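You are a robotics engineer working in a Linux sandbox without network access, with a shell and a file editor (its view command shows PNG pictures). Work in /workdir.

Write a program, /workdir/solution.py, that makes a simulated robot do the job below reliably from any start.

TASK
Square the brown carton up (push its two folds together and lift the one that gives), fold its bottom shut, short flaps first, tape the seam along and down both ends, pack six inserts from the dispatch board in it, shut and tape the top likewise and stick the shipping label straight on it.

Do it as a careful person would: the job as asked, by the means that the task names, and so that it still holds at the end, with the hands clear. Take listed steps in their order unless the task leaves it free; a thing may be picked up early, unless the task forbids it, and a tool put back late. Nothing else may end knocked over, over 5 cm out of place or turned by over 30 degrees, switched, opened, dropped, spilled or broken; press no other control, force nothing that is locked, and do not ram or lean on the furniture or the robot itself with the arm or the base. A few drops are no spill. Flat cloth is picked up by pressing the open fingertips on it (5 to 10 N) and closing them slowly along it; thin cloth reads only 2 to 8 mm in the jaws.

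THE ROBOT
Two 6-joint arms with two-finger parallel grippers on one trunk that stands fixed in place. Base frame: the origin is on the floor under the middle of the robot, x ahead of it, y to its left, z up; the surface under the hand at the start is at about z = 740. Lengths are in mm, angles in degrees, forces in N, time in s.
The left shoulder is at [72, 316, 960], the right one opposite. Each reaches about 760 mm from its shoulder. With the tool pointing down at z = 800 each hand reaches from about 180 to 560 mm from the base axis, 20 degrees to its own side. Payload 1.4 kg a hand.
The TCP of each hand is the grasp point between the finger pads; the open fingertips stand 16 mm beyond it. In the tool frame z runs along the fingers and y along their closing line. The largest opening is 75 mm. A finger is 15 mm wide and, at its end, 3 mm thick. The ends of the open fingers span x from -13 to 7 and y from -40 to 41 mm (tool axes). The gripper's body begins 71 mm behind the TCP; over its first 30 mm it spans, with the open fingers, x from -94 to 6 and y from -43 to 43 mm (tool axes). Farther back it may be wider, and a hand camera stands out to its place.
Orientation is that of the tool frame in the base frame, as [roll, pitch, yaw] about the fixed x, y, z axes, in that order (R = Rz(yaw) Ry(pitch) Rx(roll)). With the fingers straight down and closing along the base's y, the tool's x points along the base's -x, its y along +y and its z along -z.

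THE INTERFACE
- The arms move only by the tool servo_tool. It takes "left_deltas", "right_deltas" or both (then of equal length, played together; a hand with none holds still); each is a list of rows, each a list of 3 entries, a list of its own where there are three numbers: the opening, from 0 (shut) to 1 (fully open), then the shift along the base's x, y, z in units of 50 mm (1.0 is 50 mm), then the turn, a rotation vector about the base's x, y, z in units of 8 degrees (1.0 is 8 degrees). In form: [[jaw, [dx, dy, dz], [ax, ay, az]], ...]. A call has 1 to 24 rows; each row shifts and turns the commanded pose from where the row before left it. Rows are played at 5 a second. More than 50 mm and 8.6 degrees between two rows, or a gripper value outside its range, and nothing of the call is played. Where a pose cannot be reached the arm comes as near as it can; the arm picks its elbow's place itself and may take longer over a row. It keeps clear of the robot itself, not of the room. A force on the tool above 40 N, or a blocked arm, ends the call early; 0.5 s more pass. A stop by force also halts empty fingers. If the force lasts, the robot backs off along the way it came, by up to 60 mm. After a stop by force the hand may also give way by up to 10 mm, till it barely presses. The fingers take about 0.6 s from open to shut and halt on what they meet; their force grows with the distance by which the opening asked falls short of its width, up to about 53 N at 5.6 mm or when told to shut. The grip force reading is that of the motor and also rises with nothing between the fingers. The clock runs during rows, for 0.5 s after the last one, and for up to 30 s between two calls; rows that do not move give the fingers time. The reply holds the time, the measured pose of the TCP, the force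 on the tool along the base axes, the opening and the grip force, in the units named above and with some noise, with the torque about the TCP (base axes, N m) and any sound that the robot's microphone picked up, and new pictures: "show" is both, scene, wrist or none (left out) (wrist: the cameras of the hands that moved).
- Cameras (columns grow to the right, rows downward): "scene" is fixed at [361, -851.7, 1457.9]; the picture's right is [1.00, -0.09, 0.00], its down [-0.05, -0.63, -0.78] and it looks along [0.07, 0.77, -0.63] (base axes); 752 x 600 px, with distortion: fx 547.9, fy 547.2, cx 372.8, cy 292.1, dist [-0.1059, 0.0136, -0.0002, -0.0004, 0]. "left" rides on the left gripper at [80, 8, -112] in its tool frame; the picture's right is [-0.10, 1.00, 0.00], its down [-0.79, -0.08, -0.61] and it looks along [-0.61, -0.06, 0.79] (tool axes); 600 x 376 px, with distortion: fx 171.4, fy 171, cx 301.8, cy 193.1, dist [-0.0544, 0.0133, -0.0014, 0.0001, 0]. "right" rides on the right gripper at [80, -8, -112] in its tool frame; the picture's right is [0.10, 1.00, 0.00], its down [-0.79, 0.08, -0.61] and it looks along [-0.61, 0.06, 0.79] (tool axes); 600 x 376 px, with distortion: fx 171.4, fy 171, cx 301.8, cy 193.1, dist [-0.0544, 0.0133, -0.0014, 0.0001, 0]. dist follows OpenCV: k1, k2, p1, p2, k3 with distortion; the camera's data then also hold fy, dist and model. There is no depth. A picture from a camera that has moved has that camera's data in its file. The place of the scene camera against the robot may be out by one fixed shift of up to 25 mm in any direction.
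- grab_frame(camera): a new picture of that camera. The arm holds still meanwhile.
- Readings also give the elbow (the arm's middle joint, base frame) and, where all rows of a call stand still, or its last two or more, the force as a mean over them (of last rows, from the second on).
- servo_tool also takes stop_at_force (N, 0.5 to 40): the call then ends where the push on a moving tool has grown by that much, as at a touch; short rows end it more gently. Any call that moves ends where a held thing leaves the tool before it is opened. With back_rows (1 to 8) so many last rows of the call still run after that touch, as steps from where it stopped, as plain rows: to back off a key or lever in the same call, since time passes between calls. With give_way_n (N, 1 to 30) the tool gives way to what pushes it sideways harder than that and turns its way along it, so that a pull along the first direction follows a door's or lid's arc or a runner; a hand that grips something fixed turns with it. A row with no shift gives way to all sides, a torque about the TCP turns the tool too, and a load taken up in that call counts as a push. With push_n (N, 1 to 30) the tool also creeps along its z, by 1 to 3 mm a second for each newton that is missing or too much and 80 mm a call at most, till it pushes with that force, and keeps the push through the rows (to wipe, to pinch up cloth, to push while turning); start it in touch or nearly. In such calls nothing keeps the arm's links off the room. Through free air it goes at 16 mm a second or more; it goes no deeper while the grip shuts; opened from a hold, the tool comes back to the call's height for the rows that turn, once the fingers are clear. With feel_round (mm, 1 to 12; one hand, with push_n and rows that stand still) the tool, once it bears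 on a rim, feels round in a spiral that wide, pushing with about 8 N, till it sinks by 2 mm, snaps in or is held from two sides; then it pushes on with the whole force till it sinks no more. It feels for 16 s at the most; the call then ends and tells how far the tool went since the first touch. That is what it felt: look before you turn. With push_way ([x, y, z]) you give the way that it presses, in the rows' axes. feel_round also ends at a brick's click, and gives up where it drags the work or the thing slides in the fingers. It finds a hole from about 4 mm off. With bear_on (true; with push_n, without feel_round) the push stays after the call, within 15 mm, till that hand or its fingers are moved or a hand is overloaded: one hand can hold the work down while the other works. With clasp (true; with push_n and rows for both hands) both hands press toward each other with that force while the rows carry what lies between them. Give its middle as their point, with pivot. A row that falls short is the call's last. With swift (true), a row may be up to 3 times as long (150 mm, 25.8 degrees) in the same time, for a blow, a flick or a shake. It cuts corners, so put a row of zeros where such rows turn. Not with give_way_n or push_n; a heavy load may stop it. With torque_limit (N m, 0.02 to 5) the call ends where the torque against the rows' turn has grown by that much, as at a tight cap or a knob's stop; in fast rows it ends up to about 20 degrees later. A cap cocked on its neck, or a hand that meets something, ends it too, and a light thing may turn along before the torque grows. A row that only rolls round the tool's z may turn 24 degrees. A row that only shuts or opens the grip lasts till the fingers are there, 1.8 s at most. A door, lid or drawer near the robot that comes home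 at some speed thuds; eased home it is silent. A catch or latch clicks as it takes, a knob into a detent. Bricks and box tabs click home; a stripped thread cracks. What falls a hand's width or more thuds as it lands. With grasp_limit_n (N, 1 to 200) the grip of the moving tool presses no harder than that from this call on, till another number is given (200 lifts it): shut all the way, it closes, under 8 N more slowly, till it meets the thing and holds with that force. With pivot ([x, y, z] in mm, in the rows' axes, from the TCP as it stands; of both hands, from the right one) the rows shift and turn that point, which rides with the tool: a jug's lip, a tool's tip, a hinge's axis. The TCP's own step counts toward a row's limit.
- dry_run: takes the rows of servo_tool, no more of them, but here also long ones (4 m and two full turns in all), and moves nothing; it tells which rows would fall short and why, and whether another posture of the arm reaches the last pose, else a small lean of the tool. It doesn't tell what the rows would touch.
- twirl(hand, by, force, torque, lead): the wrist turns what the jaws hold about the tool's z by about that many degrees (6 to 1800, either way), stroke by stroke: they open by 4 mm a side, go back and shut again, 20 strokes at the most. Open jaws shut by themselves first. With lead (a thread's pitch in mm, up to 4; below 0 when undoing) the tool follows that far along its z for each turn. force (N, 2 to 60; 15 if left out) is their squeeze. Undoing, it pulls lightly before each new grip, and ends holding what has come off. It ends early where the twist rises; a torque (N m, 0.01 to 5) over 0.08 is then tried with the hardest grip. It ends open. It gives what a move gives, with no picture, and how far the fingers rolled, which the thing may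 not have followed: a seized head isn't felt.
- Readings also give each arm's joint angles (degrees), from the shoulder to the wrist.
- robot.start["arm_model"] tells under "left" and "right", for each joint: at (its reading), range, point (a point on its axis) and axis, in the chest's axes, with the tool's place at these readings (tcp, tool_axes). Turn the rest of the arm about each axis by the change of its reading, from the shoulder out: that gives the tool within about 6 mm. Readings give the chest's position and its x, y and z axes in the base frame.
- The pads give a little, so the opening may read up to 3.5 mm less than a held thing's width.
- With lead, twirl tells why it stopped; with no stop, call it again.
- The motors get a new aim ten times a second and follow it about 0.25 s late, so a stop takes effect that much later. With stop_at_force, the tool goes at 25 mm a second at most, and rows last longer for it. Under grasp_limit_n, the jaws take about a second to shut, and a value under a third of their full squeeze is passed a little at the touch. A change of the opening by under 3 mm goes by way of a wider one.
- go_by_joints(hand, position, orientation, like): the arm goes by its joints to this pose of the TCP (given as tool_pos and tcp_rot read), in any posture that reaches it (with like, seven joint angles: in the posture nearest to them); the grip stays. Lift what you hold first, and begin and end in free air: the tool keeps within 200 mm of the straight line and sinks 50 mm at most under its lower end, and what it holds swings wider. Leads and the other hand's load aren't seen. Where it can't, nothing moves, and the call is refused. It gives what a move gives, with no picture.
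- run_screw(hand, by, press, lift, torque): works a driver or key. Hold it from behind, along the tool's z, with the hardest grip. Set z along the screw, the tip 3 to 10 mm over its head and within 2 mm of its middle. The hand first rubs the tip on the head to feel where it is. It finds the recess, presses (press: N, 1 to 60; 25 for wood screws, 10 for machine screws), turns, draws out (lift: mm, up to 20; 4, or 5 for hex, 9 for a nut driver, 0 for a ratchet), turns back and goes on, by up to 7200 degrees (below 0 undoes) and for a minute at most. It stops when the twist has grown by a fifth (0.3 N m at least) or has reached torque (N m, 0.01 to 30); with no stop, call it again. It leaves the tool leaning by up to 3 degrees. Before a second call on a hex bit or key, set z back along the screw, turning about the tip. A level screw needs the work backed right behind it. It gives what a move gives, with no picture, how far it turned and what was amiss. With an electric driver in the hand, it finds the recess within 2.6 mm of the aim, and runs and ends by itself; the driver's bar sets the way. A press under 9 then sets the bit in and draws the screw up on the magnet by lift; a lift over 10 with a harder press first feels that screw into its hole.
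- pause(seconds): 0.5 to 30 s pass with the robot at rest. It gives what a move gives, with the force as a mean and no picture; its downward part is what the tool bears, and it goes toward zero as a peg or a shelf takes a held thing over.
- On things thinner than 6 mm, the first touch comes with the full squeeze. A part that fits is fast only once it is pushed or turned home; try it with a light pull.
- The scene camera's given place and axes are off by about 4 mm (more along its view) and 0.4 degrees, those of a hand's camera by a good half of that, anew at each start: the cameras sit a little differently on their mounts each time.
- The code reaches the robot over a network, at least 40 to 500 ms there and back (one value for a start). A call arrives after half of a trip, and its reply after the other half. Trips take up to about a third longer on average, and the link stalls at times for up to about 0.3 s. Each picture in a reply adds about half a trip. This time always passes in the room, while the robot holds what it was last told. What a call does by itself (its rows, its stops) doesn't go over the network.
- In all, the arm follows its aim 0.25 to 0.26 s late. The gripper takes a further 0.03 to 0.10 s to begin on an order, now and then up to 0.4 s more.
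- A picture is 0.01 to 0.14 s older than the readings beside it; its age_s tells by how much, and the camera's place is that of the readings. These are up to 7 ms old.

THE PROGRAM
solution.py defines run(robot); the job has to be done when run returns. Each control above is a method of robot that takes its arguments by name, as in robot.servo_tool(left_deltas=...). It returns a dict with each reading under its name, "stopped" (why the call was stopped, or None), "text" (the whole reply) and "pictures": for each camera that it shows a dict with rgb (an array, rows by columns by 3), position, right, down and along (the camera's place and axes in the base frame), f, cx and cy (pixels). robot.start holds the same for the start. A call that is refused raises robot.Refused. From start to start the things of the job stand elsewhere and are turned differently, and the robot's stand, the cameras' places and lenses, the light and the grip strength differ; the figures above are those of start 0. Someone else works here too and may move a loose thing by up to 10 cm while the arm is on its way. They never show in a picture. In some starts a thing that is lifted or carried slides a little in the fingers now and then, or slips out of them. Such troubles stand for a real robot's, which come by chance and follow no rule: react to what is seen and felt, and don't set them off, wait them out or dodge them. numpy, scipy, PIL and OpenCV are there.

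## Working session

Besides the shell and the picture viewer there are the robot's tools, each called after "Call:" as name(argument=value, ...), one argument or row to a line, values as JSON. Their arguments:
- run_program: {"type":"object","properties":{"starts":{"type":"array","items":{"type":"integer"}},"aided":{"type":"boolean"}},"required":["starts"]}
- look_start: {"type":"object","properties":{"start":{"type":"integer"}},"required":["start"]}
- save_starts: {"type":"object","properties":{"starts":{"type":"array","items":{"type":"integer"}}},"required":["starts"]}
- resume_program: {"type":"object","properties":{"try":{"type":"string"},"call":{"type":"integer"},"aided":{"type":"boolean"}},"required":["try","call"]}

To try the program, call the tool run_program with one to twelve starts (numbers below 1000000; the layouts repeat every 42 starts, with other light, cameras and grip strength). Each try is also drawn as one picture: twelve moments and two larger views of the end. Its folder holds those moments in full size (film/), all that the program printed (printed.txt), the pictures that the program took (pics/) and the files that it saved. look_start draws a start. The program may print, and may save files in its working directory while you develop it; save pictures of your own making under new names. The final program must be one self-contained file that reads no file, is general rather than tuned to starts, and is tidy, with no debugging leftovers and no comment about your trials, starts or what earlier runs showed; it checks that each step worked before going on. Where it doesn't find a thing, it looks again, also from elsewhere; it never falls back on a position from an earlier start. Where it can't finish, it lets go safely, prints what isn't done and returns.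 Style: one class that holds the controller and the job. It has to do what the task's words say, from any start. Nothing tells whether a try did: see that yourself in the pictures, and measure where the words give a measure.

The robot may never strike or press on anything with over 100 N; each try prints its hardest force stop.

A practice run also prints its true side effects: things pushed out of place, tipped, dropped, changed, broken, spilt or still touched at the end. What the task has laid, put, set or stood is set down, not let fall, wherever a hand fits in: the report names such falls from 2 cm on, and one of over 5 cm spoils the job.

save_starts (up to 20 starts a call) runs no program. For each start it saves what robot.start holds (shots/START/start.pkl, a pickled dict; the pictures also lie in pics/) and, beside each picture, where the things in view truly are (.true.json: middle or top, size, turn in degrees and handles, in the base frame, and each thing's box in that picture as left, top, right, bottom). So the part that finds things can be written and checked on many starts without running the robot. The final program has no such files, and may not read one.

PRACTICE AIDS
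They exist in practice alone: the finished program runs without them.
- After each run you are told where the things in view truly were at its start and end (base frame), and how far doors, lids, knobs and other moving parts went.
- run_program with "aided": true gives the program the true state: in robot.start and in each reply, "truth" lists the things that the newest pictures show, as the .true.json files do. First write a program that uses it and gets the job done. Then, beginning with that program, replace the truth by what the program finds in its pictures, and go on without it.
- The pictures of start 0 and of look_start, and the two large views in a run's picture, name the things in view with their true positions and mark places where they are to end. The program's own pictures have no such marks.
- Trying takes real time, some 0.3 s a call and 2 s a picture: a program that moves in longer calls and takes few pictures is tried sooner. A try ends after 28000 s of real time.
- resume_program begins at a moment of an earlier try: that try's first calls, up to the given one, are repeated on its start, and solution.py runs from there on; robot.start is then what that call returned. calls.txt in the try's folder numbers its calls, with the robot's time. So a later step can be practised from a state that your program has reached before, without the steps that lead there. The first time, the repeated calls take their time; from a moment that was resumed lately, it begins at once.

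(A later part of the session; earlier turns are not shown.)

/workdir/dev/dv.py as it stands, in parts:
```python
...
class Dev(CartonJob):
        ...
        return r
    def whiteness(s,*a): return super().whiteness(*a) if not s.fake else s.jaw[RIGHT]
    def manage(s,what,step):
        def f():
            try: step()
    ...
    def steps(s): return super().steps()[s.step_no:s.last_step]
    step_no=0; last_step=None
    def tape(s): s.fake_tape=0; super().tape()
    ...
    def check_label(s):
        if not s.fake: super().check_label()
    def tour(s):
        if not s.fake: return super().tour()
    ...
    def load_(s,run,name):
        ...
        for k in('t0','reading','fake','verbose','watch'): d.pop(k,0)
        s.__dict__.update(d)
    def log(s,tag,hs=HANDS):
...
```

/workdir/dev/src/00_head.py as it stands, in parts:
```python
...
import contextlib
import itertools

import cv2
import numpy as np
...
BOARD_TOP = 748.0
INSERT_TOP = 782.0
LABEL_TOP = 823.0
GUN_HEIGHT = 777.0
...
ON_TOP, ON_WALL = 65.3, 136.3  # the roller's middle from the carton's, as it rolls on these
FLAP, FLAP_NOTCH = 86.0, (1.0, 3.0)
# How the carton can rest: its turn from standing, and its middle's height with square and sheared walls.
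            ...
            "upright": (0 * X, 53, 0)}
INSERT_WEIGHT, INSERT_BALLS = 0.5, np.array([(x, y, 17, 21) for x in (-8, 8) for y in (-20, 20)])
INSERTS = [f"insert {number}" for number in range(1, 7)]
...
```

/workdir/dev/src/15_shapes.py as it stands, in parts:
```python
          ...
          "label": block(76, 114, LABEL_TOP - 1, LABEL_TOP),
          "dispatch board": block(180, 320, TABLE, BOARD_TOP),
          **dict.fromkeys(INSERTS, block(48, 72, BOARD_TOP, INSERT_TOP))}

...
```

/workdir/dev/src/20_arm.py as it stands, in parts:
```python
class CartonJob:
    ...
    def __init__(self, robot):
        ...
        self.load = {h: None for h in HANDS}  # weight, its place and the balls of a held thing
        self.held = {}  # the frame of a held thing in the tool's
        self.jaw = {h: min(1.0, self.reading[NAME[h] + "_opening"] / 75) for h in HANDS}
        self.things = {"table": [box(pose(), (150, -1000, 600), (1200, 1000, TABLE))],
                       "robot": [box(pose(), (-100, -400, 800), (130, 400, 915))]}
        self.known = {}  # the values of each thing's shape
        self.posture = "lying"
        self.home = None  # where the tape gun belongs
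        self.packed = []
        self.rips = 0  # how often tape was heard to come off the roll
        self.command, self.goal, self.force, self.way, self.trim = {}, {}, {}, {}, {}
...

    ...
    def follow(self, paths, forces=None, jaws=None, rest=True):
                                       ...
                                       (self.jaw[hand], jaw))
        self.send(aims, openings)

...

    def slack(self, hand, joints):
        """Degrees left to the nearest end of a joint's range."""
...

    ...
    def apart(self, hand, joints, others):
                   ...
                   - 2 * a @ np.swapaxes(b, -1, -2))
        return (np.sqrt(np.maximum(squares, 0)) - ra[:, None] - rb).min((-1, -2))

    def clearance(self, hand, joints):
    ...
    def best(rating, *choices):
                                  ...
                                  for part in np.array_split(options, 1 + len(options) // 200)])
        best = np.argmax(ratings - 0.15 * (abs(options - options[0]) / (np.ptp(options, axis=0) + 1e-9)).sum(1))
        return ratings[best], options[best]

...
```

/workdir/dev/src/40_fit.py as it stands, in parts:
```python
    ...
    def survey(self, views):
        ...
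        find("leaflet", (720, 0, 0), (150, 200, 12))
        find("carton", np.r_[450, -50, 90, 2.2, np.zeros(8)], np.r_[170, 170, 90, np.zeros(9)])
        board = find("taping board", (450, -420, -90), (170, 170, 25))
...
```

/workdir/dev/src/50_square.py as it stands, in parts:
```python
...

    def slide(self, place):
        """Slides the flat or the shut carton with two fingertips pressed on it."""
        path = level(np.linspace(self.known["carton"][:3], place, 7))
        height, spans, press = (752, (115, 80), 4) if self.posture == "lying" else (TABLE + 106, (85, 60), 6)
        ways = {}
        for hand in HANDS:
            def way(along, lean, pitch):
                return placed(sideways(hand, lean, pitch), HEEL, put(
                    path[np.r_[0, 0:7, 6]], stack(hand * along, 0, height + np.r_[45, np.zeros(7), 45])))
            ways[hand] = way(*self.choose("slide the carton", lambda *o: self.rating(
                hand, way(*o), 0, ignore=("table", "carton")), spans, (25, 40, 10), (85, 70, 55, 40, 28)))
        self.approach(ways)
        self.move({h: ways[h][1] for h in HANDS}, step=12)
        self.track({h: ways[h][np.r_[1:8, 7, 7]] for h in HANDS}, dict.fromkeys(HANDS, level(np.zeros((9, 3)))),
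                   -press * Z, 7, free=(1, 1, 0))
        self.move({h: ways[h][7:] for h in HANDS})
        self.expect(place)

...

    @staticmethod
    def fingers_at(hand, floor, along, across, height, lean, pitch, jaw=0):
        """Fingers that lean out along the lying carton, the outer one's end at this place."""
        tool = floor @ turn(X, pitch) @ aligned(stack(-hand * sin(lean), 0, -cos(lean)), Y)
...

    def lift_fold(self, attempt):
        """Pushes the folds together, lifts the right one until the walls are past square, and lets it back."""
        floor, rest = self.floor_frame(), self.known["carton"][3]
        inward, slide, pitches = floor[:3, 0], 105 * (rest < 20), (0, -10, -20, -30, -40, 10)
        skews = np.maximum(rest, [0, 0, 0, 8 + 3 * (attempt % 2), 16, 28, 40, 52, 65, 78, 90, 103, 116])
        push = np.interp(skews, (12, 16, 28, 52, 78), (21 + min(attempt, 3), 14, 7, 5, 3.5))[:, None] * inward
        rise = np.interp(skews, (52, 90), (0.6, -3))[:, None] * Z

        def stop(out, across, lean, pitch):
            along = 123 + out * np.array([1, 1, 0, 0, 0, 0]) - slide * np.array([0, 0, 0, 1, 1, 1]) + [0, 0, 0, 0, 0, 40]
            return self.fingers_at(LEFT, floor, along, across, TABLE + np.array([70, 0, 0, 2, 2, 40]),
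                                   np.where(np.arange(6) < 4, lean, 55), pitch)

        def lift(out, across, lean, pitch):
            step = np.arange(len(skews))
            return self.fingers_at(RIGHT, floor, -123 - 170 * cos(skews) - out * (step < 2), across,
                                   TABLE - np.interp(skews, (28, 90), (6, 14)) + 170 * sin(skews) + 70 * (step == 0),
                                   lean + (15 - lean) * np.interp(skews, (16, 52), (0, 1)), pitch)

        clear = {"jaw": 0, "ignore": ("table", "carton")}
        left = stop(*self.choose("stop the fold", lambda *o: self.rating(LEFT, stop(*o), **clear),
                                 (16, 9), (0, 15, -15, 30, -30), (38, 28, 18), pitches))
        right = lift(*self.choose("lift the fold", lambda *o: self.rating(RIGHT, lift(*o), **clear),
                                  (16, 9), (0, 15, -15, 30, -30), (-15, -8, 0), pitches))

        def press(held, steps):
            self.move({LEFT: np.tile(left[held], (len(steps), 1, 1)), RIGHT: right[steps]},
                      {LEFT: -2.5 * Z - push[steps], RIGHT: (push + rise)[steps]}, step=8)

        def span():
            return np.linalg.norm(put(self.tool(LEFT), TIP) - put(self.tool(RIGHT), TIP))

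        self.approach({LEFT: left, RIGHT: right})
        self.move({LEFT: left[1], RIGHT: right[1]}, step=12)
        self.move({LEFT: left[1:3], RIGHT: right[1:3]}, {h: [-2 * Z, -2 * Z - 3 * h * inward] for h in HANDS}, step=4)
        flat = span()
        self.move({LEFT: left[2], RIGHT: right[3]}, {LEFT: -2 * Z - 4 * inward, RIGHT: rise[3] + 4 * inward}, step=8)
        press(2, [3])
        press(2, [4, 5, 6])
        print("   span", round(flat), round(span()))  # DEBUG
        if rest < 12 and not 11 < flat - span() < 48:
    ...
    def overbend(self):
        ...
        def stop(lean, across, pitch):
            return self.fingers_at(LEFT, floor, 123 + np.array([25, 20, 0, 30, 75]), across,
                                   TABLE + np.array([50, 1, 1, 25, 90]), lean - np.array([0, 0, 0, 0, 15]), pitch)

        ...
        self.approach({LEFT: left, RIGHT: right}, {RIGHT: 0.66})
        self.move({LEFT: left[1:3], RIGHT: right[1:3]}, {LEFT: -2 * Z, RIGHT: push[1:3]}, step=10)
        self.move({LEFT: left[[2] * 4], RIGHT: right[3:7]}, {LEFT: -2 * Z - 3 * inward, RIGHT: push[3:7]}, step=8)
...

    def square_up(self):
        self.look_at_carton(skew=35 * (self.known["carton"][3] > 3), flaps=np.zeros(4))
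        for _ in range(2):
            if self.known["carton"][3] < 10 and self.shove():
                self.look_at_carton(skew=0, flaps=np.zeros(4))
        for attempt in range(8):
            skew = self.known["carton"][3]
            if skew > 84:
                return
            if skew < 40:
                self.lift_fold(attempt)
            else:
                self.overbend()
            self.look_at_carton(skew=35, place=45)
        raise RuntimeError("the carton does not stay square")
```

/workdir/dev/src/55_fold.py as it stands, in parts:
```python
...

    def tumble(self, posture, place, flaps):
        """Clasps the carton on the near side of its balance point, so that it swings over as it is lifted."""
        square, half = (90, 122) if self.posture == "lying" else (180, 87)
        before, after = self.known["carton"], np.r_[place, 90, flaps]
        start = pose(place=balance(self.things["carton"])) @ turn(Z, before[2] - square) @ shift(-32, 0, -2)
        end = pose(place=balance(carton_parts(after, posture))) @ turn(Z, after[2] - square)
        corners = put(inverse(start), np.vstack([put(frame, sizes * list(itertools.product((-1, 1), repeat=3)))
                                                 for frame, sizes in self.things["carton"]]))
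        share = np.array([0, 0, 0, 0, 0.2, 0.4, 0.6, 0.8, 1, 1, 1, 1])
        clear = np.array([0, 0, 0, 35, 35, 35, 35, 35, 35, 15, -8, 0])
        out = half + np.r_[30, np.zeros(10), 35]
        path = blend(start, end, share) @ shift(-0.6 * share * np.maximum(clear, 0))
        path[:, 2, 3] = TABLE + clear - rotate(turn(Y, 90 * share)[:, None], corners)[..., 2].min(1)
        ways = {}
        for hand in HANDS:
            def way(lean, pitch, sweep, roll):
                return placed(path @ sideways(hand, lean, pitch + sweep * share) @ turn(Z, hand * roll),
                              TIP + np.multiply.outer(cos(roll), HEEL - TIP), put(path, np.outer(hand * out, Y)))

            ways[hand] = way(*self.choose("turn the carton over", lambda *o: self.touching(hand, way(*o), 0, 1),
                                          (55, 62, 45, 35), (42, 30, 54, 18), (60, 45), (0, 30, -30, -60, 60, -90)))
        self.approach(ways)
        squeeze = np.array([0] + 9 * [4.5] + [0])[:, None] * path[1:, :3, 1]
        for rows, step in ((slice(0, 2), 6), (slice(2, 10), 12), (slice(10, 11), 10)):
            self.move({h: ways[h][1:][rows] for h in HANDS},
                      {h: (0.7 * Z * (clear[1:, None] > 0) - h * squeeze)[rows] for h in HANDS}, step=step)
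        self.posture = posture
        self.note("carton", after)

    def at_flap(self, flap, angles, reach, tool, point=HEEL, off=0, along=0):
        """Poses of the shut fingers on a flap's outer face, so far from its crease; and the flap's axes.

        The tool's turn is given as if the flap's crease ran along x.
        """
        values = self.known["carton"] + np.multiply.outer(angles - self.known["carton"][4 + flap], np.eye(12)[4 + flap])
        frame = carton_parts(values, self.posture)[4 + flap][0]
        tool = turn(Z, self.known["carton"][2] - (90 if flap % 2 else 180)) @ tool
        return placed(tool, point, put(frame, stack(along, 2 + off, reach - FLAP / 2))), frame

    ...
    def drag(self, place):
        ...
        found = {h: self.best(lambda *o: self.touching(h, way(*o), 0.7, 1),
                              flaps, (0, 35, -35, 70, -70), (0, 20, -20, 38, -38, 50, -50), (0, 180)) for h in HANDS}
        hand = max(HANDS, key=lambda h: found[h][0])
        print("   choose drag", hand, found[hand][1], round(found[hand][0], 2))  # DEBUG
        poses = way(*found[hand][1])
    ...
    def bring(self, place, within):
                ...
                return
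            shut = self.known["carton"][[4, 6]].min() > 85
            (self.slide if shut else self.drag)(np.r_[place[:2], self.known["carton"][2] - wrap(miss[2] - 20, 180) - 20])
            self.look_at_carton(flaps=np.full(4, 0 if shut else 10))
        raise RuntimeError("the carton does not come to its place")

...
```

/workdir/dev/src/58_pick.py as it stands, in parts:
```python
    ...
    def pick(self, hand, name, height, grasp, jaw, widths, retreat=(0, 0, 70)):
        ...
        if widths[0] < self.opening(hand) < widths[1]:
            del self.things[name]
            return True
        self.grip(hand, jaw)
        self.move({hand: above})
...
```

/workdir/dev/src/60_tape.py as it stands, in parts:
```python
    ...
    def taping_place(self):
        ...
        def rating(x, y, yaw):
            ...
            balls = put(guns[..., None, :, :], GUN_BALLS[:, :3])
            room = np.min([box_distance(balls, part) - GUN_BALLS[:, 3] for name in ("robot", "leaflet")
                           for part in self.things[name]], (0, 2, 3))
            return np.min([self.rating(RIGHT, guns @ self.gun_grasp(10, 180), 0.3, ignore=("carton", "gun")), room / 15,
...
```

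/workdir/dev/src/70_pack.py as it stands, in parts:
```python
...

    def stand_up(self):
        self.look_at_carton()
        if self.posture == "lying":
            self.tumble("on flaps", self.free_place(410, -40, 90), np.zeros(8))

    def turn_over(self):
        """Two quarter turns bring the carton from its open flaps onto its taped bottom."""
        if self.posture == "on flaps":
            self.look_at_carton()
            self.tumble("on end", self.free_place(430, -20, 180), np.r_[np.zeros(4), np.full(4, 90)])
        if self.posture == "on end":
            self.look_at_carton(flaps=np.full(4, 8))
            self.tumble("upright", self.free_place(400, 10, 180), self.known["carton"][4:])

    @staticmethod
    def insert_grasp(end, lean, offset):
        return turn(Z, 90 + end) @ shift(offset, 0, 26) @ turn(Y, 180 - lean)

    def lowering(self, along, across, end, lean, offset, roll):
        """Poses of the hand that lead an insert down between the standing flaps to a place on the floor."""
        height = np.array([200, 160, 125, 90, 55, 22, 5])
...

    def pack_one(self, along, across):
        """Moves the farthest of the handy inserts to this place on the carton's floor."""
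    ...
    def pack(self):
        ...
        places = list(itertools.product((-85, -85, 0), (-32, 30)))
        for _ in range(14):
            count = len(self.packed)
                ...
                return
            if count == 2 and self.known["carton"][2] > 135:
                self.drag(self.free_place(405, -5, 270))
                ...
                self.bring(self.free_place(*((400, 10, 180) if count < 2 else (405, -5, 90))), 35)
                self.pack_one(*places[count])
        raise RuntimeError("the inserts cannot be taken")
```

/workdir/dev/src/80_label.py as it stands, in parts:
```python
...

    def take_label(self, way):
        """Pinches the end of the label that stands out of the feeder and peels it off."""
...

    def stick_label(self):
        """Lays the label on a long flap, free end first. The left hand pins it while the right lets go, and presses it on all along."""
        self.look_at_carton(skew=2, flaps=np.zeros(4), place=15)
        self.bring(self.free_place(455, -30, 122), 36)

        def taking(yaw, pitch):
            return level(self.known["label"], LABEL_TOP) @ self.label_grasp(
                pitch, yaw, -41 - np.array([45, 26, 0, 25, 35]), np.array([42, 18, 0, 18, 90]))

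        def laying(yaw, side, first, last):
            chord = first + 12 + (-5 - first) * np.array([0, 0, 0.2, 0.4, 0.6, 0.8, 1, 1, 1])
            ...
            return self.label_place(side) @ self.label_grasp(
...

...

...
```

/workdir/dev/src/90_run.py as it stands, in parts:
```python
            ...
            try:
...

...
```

```bash
cd /workdir; cp -r dev/src dev/src_060; cat > /tmp/ed.py <<'E'
import re
def sub(f,a,b,n=1):
    p=f'/workdir/dev/src/{f}'; s=open(p).read()
    assert s.count(a)>=1,(f,a[:60]); assert n==0 or s.count(a)==n,(f,a[:60],s.count(a)); open(p,'w').write(s.replace(a,b))
def func(f,name,new):
    p=f'/workdir/dev/src/{f}'; s=open(p).read()
    m=re.search(r'(?ms)^    (@staticmethod\n    )?def '+name+r'\(.*?(?=^    (def |@|# ---)|\Z)',s); assert m,name
    end=m.end()==len(s)
    open(p,'w').write(s[:m.start()]+new.strip('\n')+('\n' if end else '\n\n' if new.strip() else '')+s[m.end():])
E
cat > /tmp/e1.py <<'E'
import sys; sys.path.insert(0,'/tmp'); from ed import *
sub('00_head.py','import itertools\n','import itertools\nimport re\n')
sub('20_arm.py','''        self.things = {"table": [box(pose(), (150, -1000, 600), (1200, 1000, TABLE))],
                       "robot": [box(pose(), (-100, -400, 800), (130, 400, 915))]}
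''','''        self.things = {"table": [box(pose(), (150, -1000, 600), (1200, 1000, TABLE))]}
        self.keep_off(0)
        self.failures = 0  # how often the present step has gone wrong
''')
sub('20_arm.py','''        self.held = {}  # the frame of a held thing in the tool's
''','''        self.held, self.taken = {}, {}  # the frame of a held thing in the tool's, and its name
''')
sub('20_arm.py','''        self.posture = "lying"
''','''        self.posture = "lying"
        self.rivals = []  # other postures and values that the last move may have left the carton in
''')
func('20_arm.py','send','''
    def send(self, aims, jaws, again=0):
        """Plays rows of motor angles and jaw openings, split as the robot needs them.

        Hands that are meant to press may take up their work again so many times after a stop.
        """
        rows, sources, count = {h: [] for h in aims}, [], len(next(iter(aims.values())))
        for i in range(count):
            ends = {h: forward(h, np.clip(aims[h][i], LOW, HIGH)) for h in aims}
            steps = {h: twist(self.command[h], ends[h]) for h in aims}
            parts = 1 + int(max(max(np.linalg.norm(d) / 49, np.linalg.norm(r) / 8.5)
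                                for d, r in steps.values()))
            sources += parts * [i]
            for hand, (d, r) in steps.items():
                self.command[hand], self.jaw[hand] = ends[hand], float(jaws[hand][i])
                rows[hand] += parts * [[self.jaw[hand], (d / 50 / parts).tolist(),
                                        (r / 8 / parts).tolist()]]
        for first in range(0, len(sources), 24):
            self.call("servo_tool", **{NAME[h] + "_deltas": rows[h][first:first + 24] for h in rows})
            row = re.search(r"row (\\d+).*(blocked|limit)", self.reading["stopped"] or "")
            if row and again:
                rest = range(sources[min(first + int(row[1]), len(sources)) - 1], count)
                aims = {h: [aims[h][i] if h in aims else solve(h, self.command[h]) for i in rest] for h in HANDS}
                self.command = {h: self.read_pose(h) for h in HANDS}
                return self.send(aims, {h: [self.jaw[h]] * len(rest) for h in HANDS}, again - 1)
            if self.reading["stopped"]:
                self.start_from_readings()
                raise RuntimeError(f"the arm was stopped: {self.reading['stopped']}")
            if "approached as far as" in self.reading["text"]:
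                self.recover()
                self.keep_off(self.caution + 10)
                raise RuntimeError("the arm fell short of its way")
''')
sub('20_arm.py','self.send(aims, openings)','self.send(aims, openings, 2 * any(np.any(force) for force in (forces or {}).values()))')
sub('20_arm.py','''    def slack(self''','''    def keep_off(self, caution):
        """Sets how much extra room the arms leave to the trunk and to each other."""
        self.caution = caution
        self.things["robot"] = [box(pose(), (-100, -400, 812), (168 + caution, 400, 895 + caution))]

    def slack(self''')
sub('20_arm.py','.min((-1, -2))\n','.min((-1, -2)) - self.caution / 2\n')
sub('20_arm.py','''    @staticmethod
    def best(rating, *choices):
        """The best rating among the combinations of the choices, and its combination. First choices are liked."""''','''    def best(self, rating, *choices):
        """The best rating among the combinations of the choices, and its combination.

        First choices are liked. After a failure, chance has a say.
        """''')
sub('20_arm.py','''        best = np.argmax(ratings - 0.15 * (abs(options - options[0]) / (np.ptp(options, axis=0) + 1e-9)).sum(1))
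''','''        unusual = (abs(options - options[0]) / (np.ptp(options, axis=0) + 1e-9)).sum(1)
        best = np.argmax(ratings - 0.15 * unusual + 0.1 * min(self.failures, 2) * self.random.random(len(options)))
''')
# looking
func('40_fit.py','shape','''
    def shape(self, name, posture=None):
        if name in INSERTS:
            low = self.footing(name)
            return block(48, 72, low, low + INSERT_HEIGHT)
        return SHAPES.get(name, lambda values: carton_parts(values, posture or self.posture))

    def footing(self, insert):
        """The height of what an insert lies on."""
        place = np.r_[self.known.get(insert, self.known["dispatch board"])[:2], TABLE + 4]
        return BOARD_TOP if box_distance(place, self.things["dispatch board"][0]) < 5 else TABLE
''')
sub('00_head.py','INSERT_TOP = 782.0\n','')
sub('00_head.py','INSERT_WEIGHT, INSERT_BALLS = 0.5, np','INSERT_HEIGHT, INSERT_WEIGHT = 34.0, 0.5\nINSERT_BALLS = np')
sub('15_shapes.py','''block(180, 320, TABLE, BOARD_TOP),
          **dict.fromkeys(INSERTS, block(48, 72, BOARD_TOP, INSERT_TOP))}''','block(180, 320, TABLE, BOARD_TOP)}')
func('40_fit.py','look','''
    def search(self, name, posture, guess, spread, views):
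        """Fits a thing all round a guess, but not where things that look the same lie."""
        shape, hiding = self.shape(name, posture), self.others(name)
        twins = [(*put(frame, (0, y, 0)), 36) for other, ((frame, _), *_) in self.things.items()
                 if name in INSERTS and other in INSERTS and other != name for y in (-16, 16)]
        masked = [{**{key: part for key, part in view.items() if key != "edges"},
                   "clear": view["clear"] & self.unhidden(view, np.reshape(twins, (-1, 4)))} for view in views]
        wide = np.r_[120, 120, 90 if name in INSERTS else 35, np.minimum(spread[3:], 1)]
        values, found = self.fit(shape, views, self.fit(shape, masked, guess, wide, hiding)[0], spread, hiding)
        print("   look wide", name, posture, values, round(found, 2))  # DEBUG
        return values, found, posture

    def look(self, name, spread, hands=HANDS, views=()):
        """Finds a thing near where it is expected; else all round there, in other postures and from other places."""
        guess, spread, views = self.known[name], np.array(spread, float), list(views)
        target, rivals = balance(self.things[name]), self.rivals if name == "carton" else []
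        for attempt in range(3):
            if attempt or not views:
                views += [self.face(hand, target, 350 if name == "carton" else 260, attempt) for hand in hands]
            fits = [(*self.fit(self.shape(name), views, guess, spread, self.others(name)), self.posture)]
            print("   look", name, fits[0][0], round(fits[0][1], 2))  # DEBUG
            for number, (posture, values) in enumerate([(self.posture, guess), *rivals]):
                if max(fit[1] for fit in fits) < SURE * (0.8 if number == 1 else 1):
                    fits.append(self.search(name, posture, values, spread, views))
                else:
                    break
            values, found, posture = max(fits, key=lambda fit: fit[1])
            if found > SURE * (0.85 - 0.07 * attempt):
                self.posture = posture
                rivals.clear()
                self.note(name, values)
                return values
        raise RuntimeError(f"the {name} is not to be seen")
''')
# squaring
func('50_square.py','slide','''
    def slide(self, place):
        """Slides the flat carton with two fingertips pressed on it."""
        path, ways = level(np.linspace(self.known["carton"][:3], place, 7)), {}
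        for hand in HANDS:
            def way(along, lean, pitch):
                return placed(sideways(hand, lean, pitch), HEEL, put(
                    path[np.r_[0, 0:7, 6]], stack(hand * along, 0, TABLE + 12 + np.r_[45, np.zeros(7), 45])))
            ways[hand] = way(*self.choose("slide the carton", lambda *o: self.rating(
                hand, way(*o), 0, ignore=("table", "carton")), (115, 80), (25, 40, 10), (85, 70, 55, 40, 28)))
        self.approach(ways)
        self.move({h: ways[h][1] for h in HANDS}, step=12)
        self.track({h: ways[h][np.r_[1:8, 7, 7]] for h in HANDS}, dict.fromkeys(HANDS, level(np.zeros((9, 3)))),
                   -4 * Z, 7, free=(1, 1, 0))
        self.move({h: ways[h][7:] for h in HANDS})
        self.expect(place)
''')
func('50_square.py','lift_fold','''
    def lift_fold(self, attempt):
        """Pushes the folds together, lifts the right one until the walls are past square, and lets it back.

        The left fingertip bears on the table, so that it does not run away with the carton if the right one slips.
        """
        floor, flat = self.floor_frame(), self.known["carton"][3] < 12
        rest = FLAT if flat else self.known["carton"][3]
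        inward, slide, pitches = floor[:3, 0], 105 * (rest < 20), (0, -10, -20, -30, -40, 10)
        skews = np.maximum(rest, [0, 0, 0, 8 + 3 * (attempt % 2), 16, 28, 40, 52, 65, 78, 90, 103, 116])
        push = np.interp(skews, (12, 16, 28, 52, 78), (21 + min(attempt, 3), 14, 7, 5, 3.5))[:, None]
        stay = -np.minimum(push, 7 + push / 4) * inward - (1 + push / 2) * Z
        push = push * inward + np.interp(skews, (52, 90), (0.6, -3))[:, None] * Z

        def stop(out, across, lean, pitch):
            along = 123 + np.array([[1, 1, 0, 0, 0, 0, 0], [0, 0, 0, 0, 1, 1, 1], [0, 0, 0, 0, 0, 0, 1]]).T @ (1, 0, 0) * out
            along = along - slide * (np.arange(7) > 3) + 40 * (np.arange(7) > 5)
            return self.fingers_at(LEFT, floor, along, across, TABLE + np.array([70, 1, 0, 10, 10, 2, 40]),
                                   np.where(np.arange(7) < 5, lean, 55), pitch)

        def lift(out, across, lean, pitch):
            step = np.arange(len(skews))
            return self.fingers_at(RIGHT, floor, -123 - 170 * cos(skews) - out * (step < 2), across,
                                   TABLE - np.interp(skews, (28, 90), (6, 14)) + 170 * sin(skews) + 70 * (step == 0),
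                                   lean + (15 - lean) * np.interp(skews, (16, 52), (0, 1)), pitch)

        clear = {"jaw": 0, "ignore": ("table", "carton")}
        left = stop(*self.choose("stop the fold", lambda *o: self.rating(LEFT, stop(*o), **clear),
                                 (14, 9), (0, 15, -15, 30, -30), (26, 18), pitches))
        right = lift(*self.choose("lift the fold", lambda *o: self.rating(RIGHT, lift(*o), **clear),
                                  (14, 9), (0, 15, -15, 30, -30), (-15, -8, 0), pitches))

        def press(held, steps):
            self.move({LEFT: left[[held] * len(steps)], RIGHT: right[steps]}, {LEFT: stay[steps], RIGHT: push[steps]}, step=8)

        def span():
            return np.linalg.norm(put(self.tool(LEFT), TIP) - put(self.tool(RIGHT), TIP))

        self.approach({LEFT: left, RIGHT: right})
        self.move({LEFT: left[1], RIGHT: right[1]}, step=12)
        self.move({LEFT: left[[2, 2]], RIGHT: right[[2, 2]]},
                  {h: np.outer((0, -6 * h), inward) - np.outer((1, 1.5), Z) for h in HANDS}, step=4)
        wide = span()
        self.move({LEFT: left[2], RIGHT: right[3]}, {LEFT: -7 * Z - 6 * inward, RIGHT: 0.6 * Z + 6 * inward}, step=8)
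        self.rivals = [("lying", np.r_[put(floor, (-85 * cos(skew), 0, 0))[:2], self.known["carton"][2], skew, np.zeros(8)])
                       for skew in (28, 55, 15, 42, 70)]
        print("   span", round(wide), round(span()))  # DEBUG
        if wide - span() < 16:
            press(2, [3])
            press(2, [4, 5, 6])
        print("   span", round(wide), round(span()))  # DEBUG
        if flat and not (11 < wide - span() < 48 and self.tool(RIGHT)[2, 3] > TABLE + 75):
            self.move({LEFT: left[[2, 2, 1, 0]], RIGHT: right[[4, 2, 1, 0]]},
                      {h: np.outer((3, 2, 0, 0), -h * inward) for h in HANDS}, step=12)
            return
        press(2, [7, 8, 9, 10])
        self.move({LEFT: left[3]}, {LEFT: -3.5 * inward}, step=10, rest=False)
        right = pose(place=-slide * inward) @ right
        self.move({LEFT: left[4], RIGHT: right[10]}, {LEFT: -4 * inward, RIGHT: 2.5 * inward - Z}, step=10)
        press(5, [10, 11, 12])
        self.move({RIGHT: [*right[10:6:-1], pose(place=30 * (Z - inward)) @ right[7]],
                   LEFT: left[[5, 5, 5, 5, 6]]}, {h: np.outer((2, 1, 0, 0, 0), -h * inward) for h in HANDS}, step=14)
        self.expect(np.r_[put(floor, (85 * cos(125) - slide * 0.75, 0, 0))[:2], self.known["carton"][2]], 55)
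''')
sub('50_square.py','''            along = 123 + np.array([[1, 1, 0, 0, 0, 0, 0], [0, 0, 0, 0, 1, 1, 1], [0, 0, 0, 0, 0, 0, 1]]).T @ (1, 0, 0) * out
            along = along - slide * (np.arange(7) > 3) + 40 * (np.arange(7) > 5)
            return self.fingers_at(LEFT, floor, along, across, TABLE + np.array([70, 1, 0, 10, 10, 2, 40]),
                                   np.where(np.arange(7) < 5, lean, 55), pitch)
''','''            step = np.arange(7)
            return self.fingers_at(LEFT, floor, 123 + out * (step < 2) - slide * (step > 3) + 40 * (step > 5), across,
                                   TABLE + np.array([70, 1, 0, 10, 10, 2, 40]), np.where(step < 5, lean, 55), pitch)
''')
sub('50_square.py','if wide - span() < 16:','if not flat or wide - span() < 16:')
sub('50_square.py','''TABLE + np.array([50, 1, 1, 25, 90])''','''TABLE + np.array([50, 4, 1, 25, 90])''')
sub('50_square.py','{LEFT: -2 * Z, RIGHT: push[1:3]}','{LEFT: np.outer((0, -1), Z), RIGHT: push[1:3]}')
func('50_square.py','square_up','''
    def square_up(self):
        shoves = 0
        for attempt in range(12):
            self.look_at_carton(skew=35 * (self.known["carton"][3] > 12), flaps=np.zeros(4), place=45)
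            skew = self.known["carton"][3]
            if skew > 84:
                return
            if skew > 40:
                self.overbend()
            elif skew < 12 and shoves < 2 and self.shove():
                shoves += 1
            else:
                self.lift_fold(attempt - shoves)
                shoves = 1
        raise RuntimeError("the carton does not stay square")
''')
sub('50_square.py','''        shoves = 0
        for attempt in range(12):''','''        shoves = lifts = 0
        for _ in range(12):''')
sub('50_square.py','''                self.lift_fold(attempt - shoves)
                shoves = 1''','''                self.lift_fold(lifts + self.failures)
                shoves, lifts = 1, lifts + 1''')
sub('00_head.py','FLAP, FLAP_NOTCH','FLAT = 2.2  # the angle between the walls of the flat carton\nFLAP, FLAP_NOTCH')
sub('40_fit.py','np.r_[450, -50, 90, 2.2,','np.r_[450, -50, 90, FLAT,')
# tumble
func('55_fold.py','tumble','''
    def tumble(self, posture, place, flaps):
        """Clasps the carton between two fingertips and sets it down at the place in this posture.

        Held on the near side of its balance point it swings over as it is lifted; held above, it stays as it is.
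        """
        square, half = (90, 122) if self.posture == "lying" else (180, 87)
        before, after, over = self.known["carton"], np.r_[place, 90, flaps], posture != self.posture
        hold = (0, 0, 30) if not over else (-60, 0, 2) if posture == "on end" else (-33, 0, -1)
        start = pose(place=balance(self.things["carton"])) @ turn(Z, before[2] - square) @ shift(*hold)
        end = pose(place=balance(carton_parts(after, posture))) @ turn(Z, after[2] - square)
        corners = put(inverse(start), np.vstack([put(frame, sizes * list(itertools.product((-1, 1), repeat=3)))
                                                 for frame, sizes in self.things["carton"]]))
        share = np.array([0, 0, 0, 0, 0.2, 0.4, 0.6, 0.8, 1, 1, 1, 1])
        clear = np.array([0, 0, 0, 35, 35, 35, 35, 35, 35, 15, -8, 0]) * (1 if over else 0.1)
        out = half + np.r_[30, np.zeros(10), 35]
        path = blend(start, end, share) @ shift(-0.6 * share * np.maximum(clear, 0))
        path[:, 2, 3] = TABLE + clear - rotate(turn(Y, 90 * over * share)[:, None], corners)[..., 2].min(1)
        ways, choices = {}, (((55, 62, 45, 35), (42, 30, 54, 18), (60, 45)) if over else
                             ((45, 55, 35, 25, 15), (70, 85, 55, 40), (0,)))
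        for hand in HANDS:
            def way(lean, pitch, sweep, roll):
                return placed(path @ sideways(hand, lean, pitch + sweep * share) @ turn(Z, hand * roll),
                              TIP + np.multiply.outer(cos(roll), HEEL - TIP), put(path, np.outer(hand * out, Y)))

            ways[hand] = way(*self.choose("clasp the carton", lambda *o: self.touching(hand, way(*o), 0, 1),
                                          *choices, (0, 30, -30, -60, 60, -90)))
        self.approach(ways)
        self.rivals = [(self.posture, before), (posture, after)]
        if posture == "on end":
            self.rivals.insert(0, ("upright", after + 80 * np.eye(12)[0]))
        squeeze = np.array([0] + 9 * [5] + [0])[:, None] * path[1:, :3, 1]
        for rows, step in ((slice(0, 2), 6), (slice(2, 8), 12), (slice(8, 11), 9)):
            self.move({h: ways[h][1:][rows] for h in HANDS},
                      {h: (0.7 * Z * (clear[1:, None] > 0) - h * squeeze)[rows] for h in HANDS}, step=step)
        self.posture = posture
        self.note("carton", after)
''')
sub('55_fold.py','''(0, 180)) for h in HANDS}
        hand = max(HANDS, key''','''(0, 180))
                 for h in HANDS if not self.load[h]}
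        hand = max(found, key''')
sub('55_fold.py','''            shut = self.known["carton"][[4, 6]].min() > 85
            (self.slide if shut else self.drag)(np.r_[place[:2], self.known["carton"][2] - wrap(miss[2] - 20, 180) - 20])
            self.look_at_carton(flaps=np.full(4, 0 if shut else 10))
''','''            goal = np.r_[place[:2], self.known["carton"][2] - wrap(miss[2] - 20, 180) - 20]
            if self.posture == "on end" or self.known["carton"][[4, 6]].min() > 85:
                self.tumble(self.posture, goal, self.known["carton"][4:])
                self.look_at_carton(flaps=np.zeros(4))
            else:
                self.drag(goal)
                self.look_at_carton(flaps=np.full(4, 10))
''')
func('70_pack.py','stand_up','''
    def stand_up(self):
        for _ in range(4):
            self.look_at_carton()
            if self.posture != "lying":
                return
            self.tumble("on flaps", self.free_place(410, -40, 90), np.zeros(8))
        raise RuntimeError("the carton does not stand")
''')
func('70_pack.py','turn_over','''
    def turn_over(self):
        """Two quarter turns bring the carton from its open flaps onto its taped bottom."""
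        for _ in range(5):
            self.look_at_carton(flaps=np.full(4, 8))
            place = self.free_place(430, -20, 180)
            if self.posture == "on flaps":
                self.tumble("on end", place, np.r_[np.zeros(4), np.full(4, 90)])
            elif self.posture == "on end":
                self.bring(place, 60)
                self.tumble("upright", self.free_place(400, 10, 180), self.known["carton"][4:])
            else:
                return
        raise RuntimeError("the carton does not turn over")
''')
func('70_pack.py','pack_one','''
    def take_insert(self, along, across):
        """Takes the farthest of the inserts that are handy for this place on the carton's floor."""
        def rating(name):
            def rate(end, lean, offset, roll):
                taking = eased(LEFT, shift(z=np.array([40, 0])) @ level(self.known[name], self.footing(name))
                               @ self.insert_grasp(end, lean, offset), np.zeros(3))
                return np.minimum(self.rating(LEFT, self.lowering(along, across, end, lean, offset, roll), 0.64, 2, ("table",)),
                                  self.rating(LEFT, taking, 0.9, 2, (name, "table", "dispatch board")) + 0.1)
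            return self.best(rate, (0, 180), *(((30, 37, 23), (-12, 0)) if along else ((8, 0, 16, 25, 33), (12, 22, 0))), (6, 0))

        found = {name: rating(name) for name in INSERTS if name not in self.packed}
        name = max(found, key=lambda name: min(found[name][0], 0.4) + np.hypot(*self.known[name][:2] - (60, 300)) / 2000)
        worth, self.insert_hold = found[name]
        print("   choose pack", along, across, name, self.insert_hold, round(worth, 2))  # DEBUG
        if worth < -0.3:
            raise RuntimeError("there is no reach or room to pack an insert")
        grasp = self.insert_grasp(*self.insert_hold[:3])
        if self.pick(LEFT, name, self.footing(name), grasp, 0.92, (42, 52)):
            self.carry(LEFT, inverse(grasp), INSERT_WEIGHT, 17 * Z, INSERT_BALLS, np.zeros(3))
            self.move({LEFT: eased(LEFT, shift(z=70) @ self.wanted(LEFT))}, step=18)

    def lay_insert(self, along, across):
        """Sets the held insert down on the carton's floor, a little further along if something is in its way."""
        self.approach({LEFT: self.lowering(along, across, *self.insert_hold)})
        self.look("carton", (12, 12, 4, 2, 6, 6, 6, 6, 0, 0, 0, 0), (RIGHT,), [self.picture(LEFT)])
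        for nudge in (0, 7, -7, 13, -13):
            poses = self.lowering(along + nudge, across, *self.insert_hold)
            self.move({LEFT: poses[4 * bool(nudge):5]}, step=16)
            self.settle(LEFT, within=2)
            self.move({LEFT: poses[5]}, step=8)
            if self.error(LEFT)[2] > -7:
                break
        self.move({LEFT: poses[6]}, step=8)
        self.release(LEFT, 0.78)
        self.packed.append(self.taken[LEFT])
        self.move({LEFT: poses[::-1]}, step=20)
''')
sub('70_pack.py','''        for _ in range(14):''','''        for _ in range(22):''')
sub('70_pack.py','''            if count == 2 and self''','''            if self.load[LEFT]:
                self.lay_insert(*places[count])
            elif count == 2 and self''')
sub('70_pack.py','self.pack_one(*places[count])','self.take_insert(*places[count])')
sub('20_arm.py','        self.packed = []\n','        self.packed, self.insert_hold = [], None\n')
sub('58_pick.py','''            del self.things[name]
''','''            del self.things[name]
            self.taken[hand] = name
''')
sub('58_pick.py','''    @staticmethod
    def gun_grasp''','''    def lose(self, hand):
        """Notes a thing that has slipped out of the hand as lying under it."""
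        name, frame = self.taken[hand], self.tool(hand) @ self.held[hand]
        self.load[hand], self.point[hand] = None, TIP
        if name in INSERTS and (abs(put(inverse(level(self.known["carton"])), frame[:3, 3])[:2]) < (120, 85)).all():
            self.packed.append(name)
        else:
            self.note(name, np.r_[frame[:2, 3], heading(frame[:3, 0])])

    @staticmethod
    def gun_grasp''')
sub('90_run.py','''                    self.load[hand], self.point[hand] = None, TIP
''','''                    self.lose(hand)
''')
sub('90_run.py','''        """Tries a step up to three times. Tells whether it worked."""
        for _ in range(3):''','''        """Tries a step up to five times. Tells whether it worked."""
        self.keep_off(0)
        for self.failures in range(5):''')
sub('60_tape.py','''            room = np.min([box_distance(balls, part) - GUN_BALLS[:, 3] for name in ("robot", "leaflet")
                           for part in self.things[name]], (0, 2, 3))''','''            room = np.min([box_distance(balls, self.things[name][0]) - GUN_BALLS[:, 3] + spare
                           for name, spare in (("robot", 25), ("leaflet", 0))], (0, 2, 3))''')
E
python3 /tmp/e1.py && bash dev/build; cat dev/all.py; sed -n '95,182p' dev/src/30_cam.py | head -20
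```

```text
"""runs solution.py's steps on the fake robot in all layouts; prints the worst ratings"""
import os; os.environ["OMP_NUM_THREADS"]=os.environ["OPENBLAS_NUM_THREADS"]="1"
import sys,io; sys.path.insert(0,'/workdir'); sys.path.insert(0,'/workdir/dev')
import dv; from dv import *
from multiprocessing import Pool
steps=sys.argv[1]; thr=float(sys.argv[2]); ns=list(map(int,sys.argv[3:])) or range(42)
def one(n):
    dv._f=io.StringIO(); c=Dev(Fake(n)); c.tour(); c.survey(None); err=''
    try: exec(steps,globals(),{'c':c})
    except Exception as e: err=' !! '+str(e)+' @'+'>'.join(f'{f.name}:{f.lineno}' for f in traceback.extract_tb(e.__traceback__)[2:5])
    L=[re.sub(' +',' ',l.replace('choose','')) for l in dv._f.getvalue().split('\n') if l.startswith('   choose') and float(l.split()[-1])<thr or os.environ.get('SHOW','@') in l]
    return f'{n}: '+'; '.join(dict.fromkeys(L))+err if L or err else ''
seen={}
with Pool(2) as p:
    for r in p.imap(one,ns):
        k=r.split(":",1)[-1]; seen[k]=seen.get(k,0)+1
        if r and seen[k]<3: builtins.print(r,flush=True)
builtins.print({k[:40]:v for k,v in seen.items() if v>2})
                views.append(self.picture(hand))
            self.park(hand)
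        return views

    def features(self, view):
        """Marks in a picture: their places on the map, looks, rays and whether they are print."""
        points = self.grid(775, 1.6)
        image, worth = self.from_above(view, points)
        grey = cv2.cvtColor(image, cv2.COLOR_RGB2GRAY)
        sift = cv2.SIFT_create(contrastThreshold=0.02, edgeThreshold=6)
        found = sift.detect(grey, cv2.erode((worth > 0).astype(np.uint8), np.ones((11, 11))))
        marks = {(k.pt, k.size): cv2.KeyPoint(*k.pt, k.size, 0, octave=k.octave)
                 for k in found if k.size < 16}
        if len(marks) < 3:
            return None
        marks, looks = sift.compute(grey, list(marks.values()))
        at = np.array([k.pt for k in marks])
        places = points[0, 0] - 1.6 * stack(at[:, 1], at[:, 0], 0)
        pale = cv2.dilate(image.min(-1), np.ones((9, 9)))
        return (places, np.sqrt(looks / looks.sum(1, keepdims=True)),
```

```bash
cd /workdir; cat > /tmp/e2.py <<'E'
import sys; sys.path.insert(0,'/tmp'); from ed import *
sub('50_square.py','skew=35 * (self.known["carton"][3] > 12), flaps','skew=35 if self.known["carton"][3] > 12 else 7 * bool(self.rivals), flaps')
sub('40_fit.py','''            for number, (posture, values) in enumerate([(self.posture, guess), *rivals]):
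                if max(fit[1] for fit in fits) < SURE * (0.8 if number == 1 else 1):
                    fits.append(self.search(name, posture, values, spread, views))
                else:
                    break
''','''            near = (abs(fits[0][0] - guess) < 0.6 * spread)[:3].all()
            for number, (posture, values) in enumerate([(self.posture, guess), *rivals]):
                if max(fit[1] for fit in fits) > SURE * (0.8 if number == 1 else 0.9 if near else 1):
                    break
                fits.append(self.search(name, posture, values, spread, views))
''')
sub('70_pack.py','''        grasp = self.insert_grasp(*self.insert_hold[:3])
        if self.pick(LEFT, name, self.footing(name), grasp, 0.92, (42, 52)):
''','''        frame, grasp = level(self.known[name], self.footing(name)), self.insert_grasp(*self.insert_hold[:3])
        if self.pick(LEFT, name, frame[2, 3], inverse(frame) @ eased(LEFT, frame @ grasp, np.zeros(3)), 0.92, (42, 52)):
''')
func('80_label.py','take_label','''
    def laying(self, yaw, side, first, last):
        """Poses of the hand that lays the label down, free end first, and then leaves it."""
        share = np.array([0, 0, 0.2, 0.4, 0.6, 0.8, 1, 1, 1])
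        chord = first + 12 - (5 + first) * share
        back, up = np.array([[0, 0, 0, 0, 0, 0, 0, 35, 45], [35, 0, 0, 0, 0, 0, 0, 25, 70]])
        return self.label_place(side) @ self.label_grasp(
            first + (last - first) * share, yaw, 57 - 98 * cos(chord) - back, 98 * sin(chord) + up)

    def take_label(self):
        """Pinches the end of the label that stands out of the feeder and peels it off."""
        def taking(yaw, pitch):
            return level(self.known["label"], LABEL_TOP) @ self.label_grasp(
                pitch, yaw, -41 - np.array([45, 26, 0, 25, 35]), np.array([42, 18, 0, 18, 90]))

        self.look_at_carton(skew=2, flaps=np.zeros(4), place=15)
        self.bring(self.free_place(455, -30, 122), 36)
        for lift in (0, 4, -4, 0):
            yaw, pitch, *rest = self.choose("take and lay the label", lambda yaw, pitch, *o: np.minimum(
                self.rating(RIGHT, taking(yaw, pitch), 0.4, 4, ("label",)),
                self.rating(RIGHT, self.laying(yaw, *o), 0.1, 8, ("label",))),
                (-42, -32, -52, -20), (38, 32, 45), (1, -1), (40, 32, 47), (45, 52, 38))
            before = taking(yaw, pitch)
            self.approach({RIGHT: before[:3]}, {RIGHT: 0.55})
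            view = self.picture(RIGHT)
            self.look("label", (10, 10, 4), (RIGHT,), [view])
            poses, pale = shift(z=lift) @ taking(yaw, pitch), self.whiteness(view)
            if np.linalg.norm(twist(before[0], poses[0])[0][:2]) > 12 or not self.jaw[RIGHT]:
                continue
            self.move({RIGHT: poses[1]}, step=10)
            self.settle(RIGHT, within=1.5)
            self.move({RIGHT: poses[2]}, step=8)
            self.grip(RIGHT, 0)
            self.move({RIGHT: poses[3:]}, step=8)
            if self.whiteness(self.picture(RIGHT)) < 0.7 * pale:
                del self.things["label"]
                self.label_hold = yaw, *rest
                sheet = put(inverse(self.label_grasp(0, yaw, -41, 0)), [(x, y, -y / 5 - 8) for x in (-20, 20) for y in (0, 40)])
                self.load[RIGHT] = 0, TIP, np.column_stack([sheet, np.full(4, 25)])
                return
        raise RuntimeError("the label does not come off its feeder")
''')
func('80_label.py','whiteness','''
    def whiteness(self, view):
        """How pale the label's place on the feeder is in a picture, from 0 to 1."""
        points = put(level(self.known["label"], LABEL_TOP), stack(np.arange(-30, 31, 5)[:, None], np.arange(-20, 51, 5), 0))
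        return np.percentile(self.sample(view["rgb"], self.pixels(view, points)).min(-1), 60) / 255
''')
func('80_label.py','stick_label','''
    def stick_label(self):
        """Lays the label on a long flap. The left hand pins it while the right lets go, and presses it on all along."""
        def pressing(slope, about):
            place = self.label_place(self.label_hold[1])
            along = np.r_[20, np.repeat([20, 36, 51, 5, -10, -24, -38, -51], 3)]
            tool = place @ turn(Z, about) @ aligned(stack(0, -cos(slope), -sin(slope)), Y)
            return eased(LEFT, placed(tool, TOE, put(place, stack(0, along, np.r_[45, np.tile([12, 0, 12], 8)]))), TOE)

        if self.load[RIGHT]:
            self.approach({RIGHT: self.laying(*self.label_hold)})
            self.look("carton", np.r_[10, 10, 4, np.zeros(9)], (LEFT,), [self.picture(RIGHT)])
            self.move({RIGHT: self.laying(*self.label_hold)[:7]}, step=7)
            self.load[RIGHT] = 0, TIP, np.zeros((0, 4))
        left = pressing(*self.choose("press the label", lambda *o: np.minimum(
            self.rating(LEFT, pressing(*o), 0, 8, ("carton",)),
            self.apart(RIGHT, self.goal[RIGHT], solve(LEFT, pressing(*o))[:, :3]).min(-1) / 20),
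            (75, 65, 85), (0, 20, -20, 40, -40)))
        self.travel(LEFT, left[0], 0)
        self.settle(LEFT)
        for row in range(2, len(left), 3):
            self.move({LEFT: left[[row - 1, row, row]]}, {LEFT: np.outer((0, 0, -7), Z)}, step=12)
            if self.load[RIGHT]:
                self.load[RIGHT] = None
                self.grip(RIGHT, 0.2)
                self.move({RIGHT: self.laying(*self.label_hold)[7:]}, step=8)
                self.park(RIGHT)
            self.move({LEFT: left[row:row + 2]}, step=12, rest=False)
        self.move({LEFT: left[0]})
''')
sub('20_arm.py','        self.packed, self.insert_hold = [], None\n','        self.packed = []\n        self.insert_hold = self.label_hold = None  # the chosen ways to hold these\n')
sub('90_run.py','''                ("stick the label on", self.stick_label), ("confirm''','''                ("take the label", self.take_label), ("stick it on", self.stick_label), ("confirm''')
E
python3 /tmp/e2.py && bash dev/build; python3 - <<'E'
s=open('/workdir/dev/dv.py').read()
s=s.replace("def whiteness(s,*a): return super().whiteness(*a) if not s.fake else s.jaw[RIGHT]","def whiteness(s,*a):\n        if s.fake: return s.jaw[RIGHT]\n        w=super().whiteness(*a); print('   pale',round(w,2)); return w")
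s=s.replace("if not s.fake:\n                if name=='carton'","if not s.fake and s.last_fit:\n                if name=='carton'").replace("step_no=0; last_step=None","step_no=0; last_step=None; last_fit=None")
s=s.replace("        s.__dict__.update(d)","        s.__dict__.update(d); s.keep_off(0)")
open('/workdir/dev/dv.py','w').write(s)
E
time python3 dev/all.py "[f() for _,f in c.steps()[1:]]" 0.25 2>&1 | cut -c1-330
```

```text
2:  lift the fold [ 9. 0. -15. 0.] 0.01;  pack 0 30 insert 4 [ 0. 0. 22. 6.] 0.07;  turn a long flap [ 50. 98. 180.] 0.13
10:  take the tape gun [ 3. 180.] -0.86 !! there is no reach or room to take the tape gun @tape:57>tape:1604>take_gun:1431
12:  tape the carton [460. -30. 145.] -0.08
13:  stop the fold [ 9. -30. 26. 0.] 0.2
14:  lift the fold [ 9. 0. -15. 0.] 0.16
17:  lift the fold [ 9. 0. -15. 0.] -0.01
18:  pack 0 30 insert 6 [ 0. 8. 12. 6.] 0.18
23:  !! the right hand cannot reach its work @square_up:1173>lift_fold:1124>move:107
24:  pack 0 30 insert 4 [ 0. 0. 12. 6.] 0.1;  turn a long flap [ 60. 98. 180.] 0.02
31:  lift the fold [ 9. 0. -15. -10.] 0.2
35:  lift the fold [ 9. 0. -15. -10.] 0.19
37:  lift the fold [ 9. 0. -15. -10.] 0.19
38:  pack 0 30 insert 2 [ 0. 8. 12. 6.] 0.23;  turn a long flap [ 60. 98. 180.] -0.1
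40:  turn a long flap [ 60. 98. 180.] 0.22
41:  lift the fold [ 9. 0. -15. -20.] -0.04
{'': 27}
real	7m42.333s
user	14m52.081s
sys	0m20.260s
```

```bash
cd /workdir; cat > /tmp/a.py <<'E'
import sys; sys.path.insert(0,'/workdir/dev'); from dv import *
L=pickle.load(open('/workdir/dev/layouts.pk','rb'))
print(sorted((round(L[n]['taping board'][1]),n) for n in range(42))[-10:])
for n in (10,12):
  c=Dev(Fake(n)); c.tour(); c.survey(None); print({k:v[:3].round() for k,v in c.known.items() if 'ins' not in k})
  c.posture='on flaps'; p=c.taping_place(); c.note('carton',np.r_[p,90,50,90,50,90,0,0,0,0]); r=c.gun_rest(); print(p,r)
  for t in (3,10,17):
    T=level(r,GUN_HEIGHT)@c.gun_grasp(t,180); q=solve(RIGHT,T); print(q,{k:round(float(c.room(RIGHT,q,0.7,2,parts=v))) for k,v in c.things.items() if k in('carton','robot','feeder','label')})
E
python3 /tmp/a.py
```

```text
[(-364, 29), (-363, 35), (-362, 3), (-361, 4), (-360, 34), (-330, 15), (-328, 5), (-315, 10), (-306, 13), (-306, 22)]
{'leaflet': array([664., -28.,  -5.]), 'taping board': array([ 545., -315.,  -90.]), 'gun': array([ 549., -246.,    2.]), 'label': array([ 590., -385.,  -90.]), 'dispatch board': array([554., 416.,  80.]), 'table edge': array([235.,   0.,   0.]), 'carton': array([517.,  70.,  67.])}
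   choose tape the carton [430. -30. 155.] 1.04
[430. -30. 155.] [ 449. -307.  -90.]
[ 15.6  38.6 102.3  39.9  92.9 -74.4] {'robot': 102, 'label': 105, 'feeder': 102, 'carton': -18}
[ 18.4  41.2  99.8  42.2  99.5 -71.3] {'robot': 99, 'label': 114, 'feeder': 106, 'carton': -40}
[ 20.9  44.3  96.9  45.1 105.8 -68.2] {'robot': 96, 'label': 122, 'feeder': 110, 'carton': -33}
{'leaflet': array([ 617., -119.,   -0.]), 'taping board': array([ 395., -465.,  -90.]), 'gun': array([ 399., -396.,    2.]), 'label': array([ 440., -535.,  -90.]), 'dispatch board': array([396., 297.,  29.]), 'table edge': array([185.,   0.,   0.]), 'carton': array([ 385., -100.,   90.])}
   choose tape the carton [430. -30. 155.] 1.04
[430. -30. 155.] [ 299. -457.  -90.]
[ -11.9   12.3  145.5   21.6   92.9 -101.9] {'robot': 59, 'label': 105, 'feeder': 102, 'carton': 204}
[ -6.9  13.5 146.9  18.4  99.9 -97. ] {'robot': 59, 'label': 114, 'feeder': 106, 'carton': 183}
[ -2.2  15.9 147.5  15.9 107.  -92.3] {'robot': 59, 'label': 122, 'feeder': 110, 'carton': 161}
```

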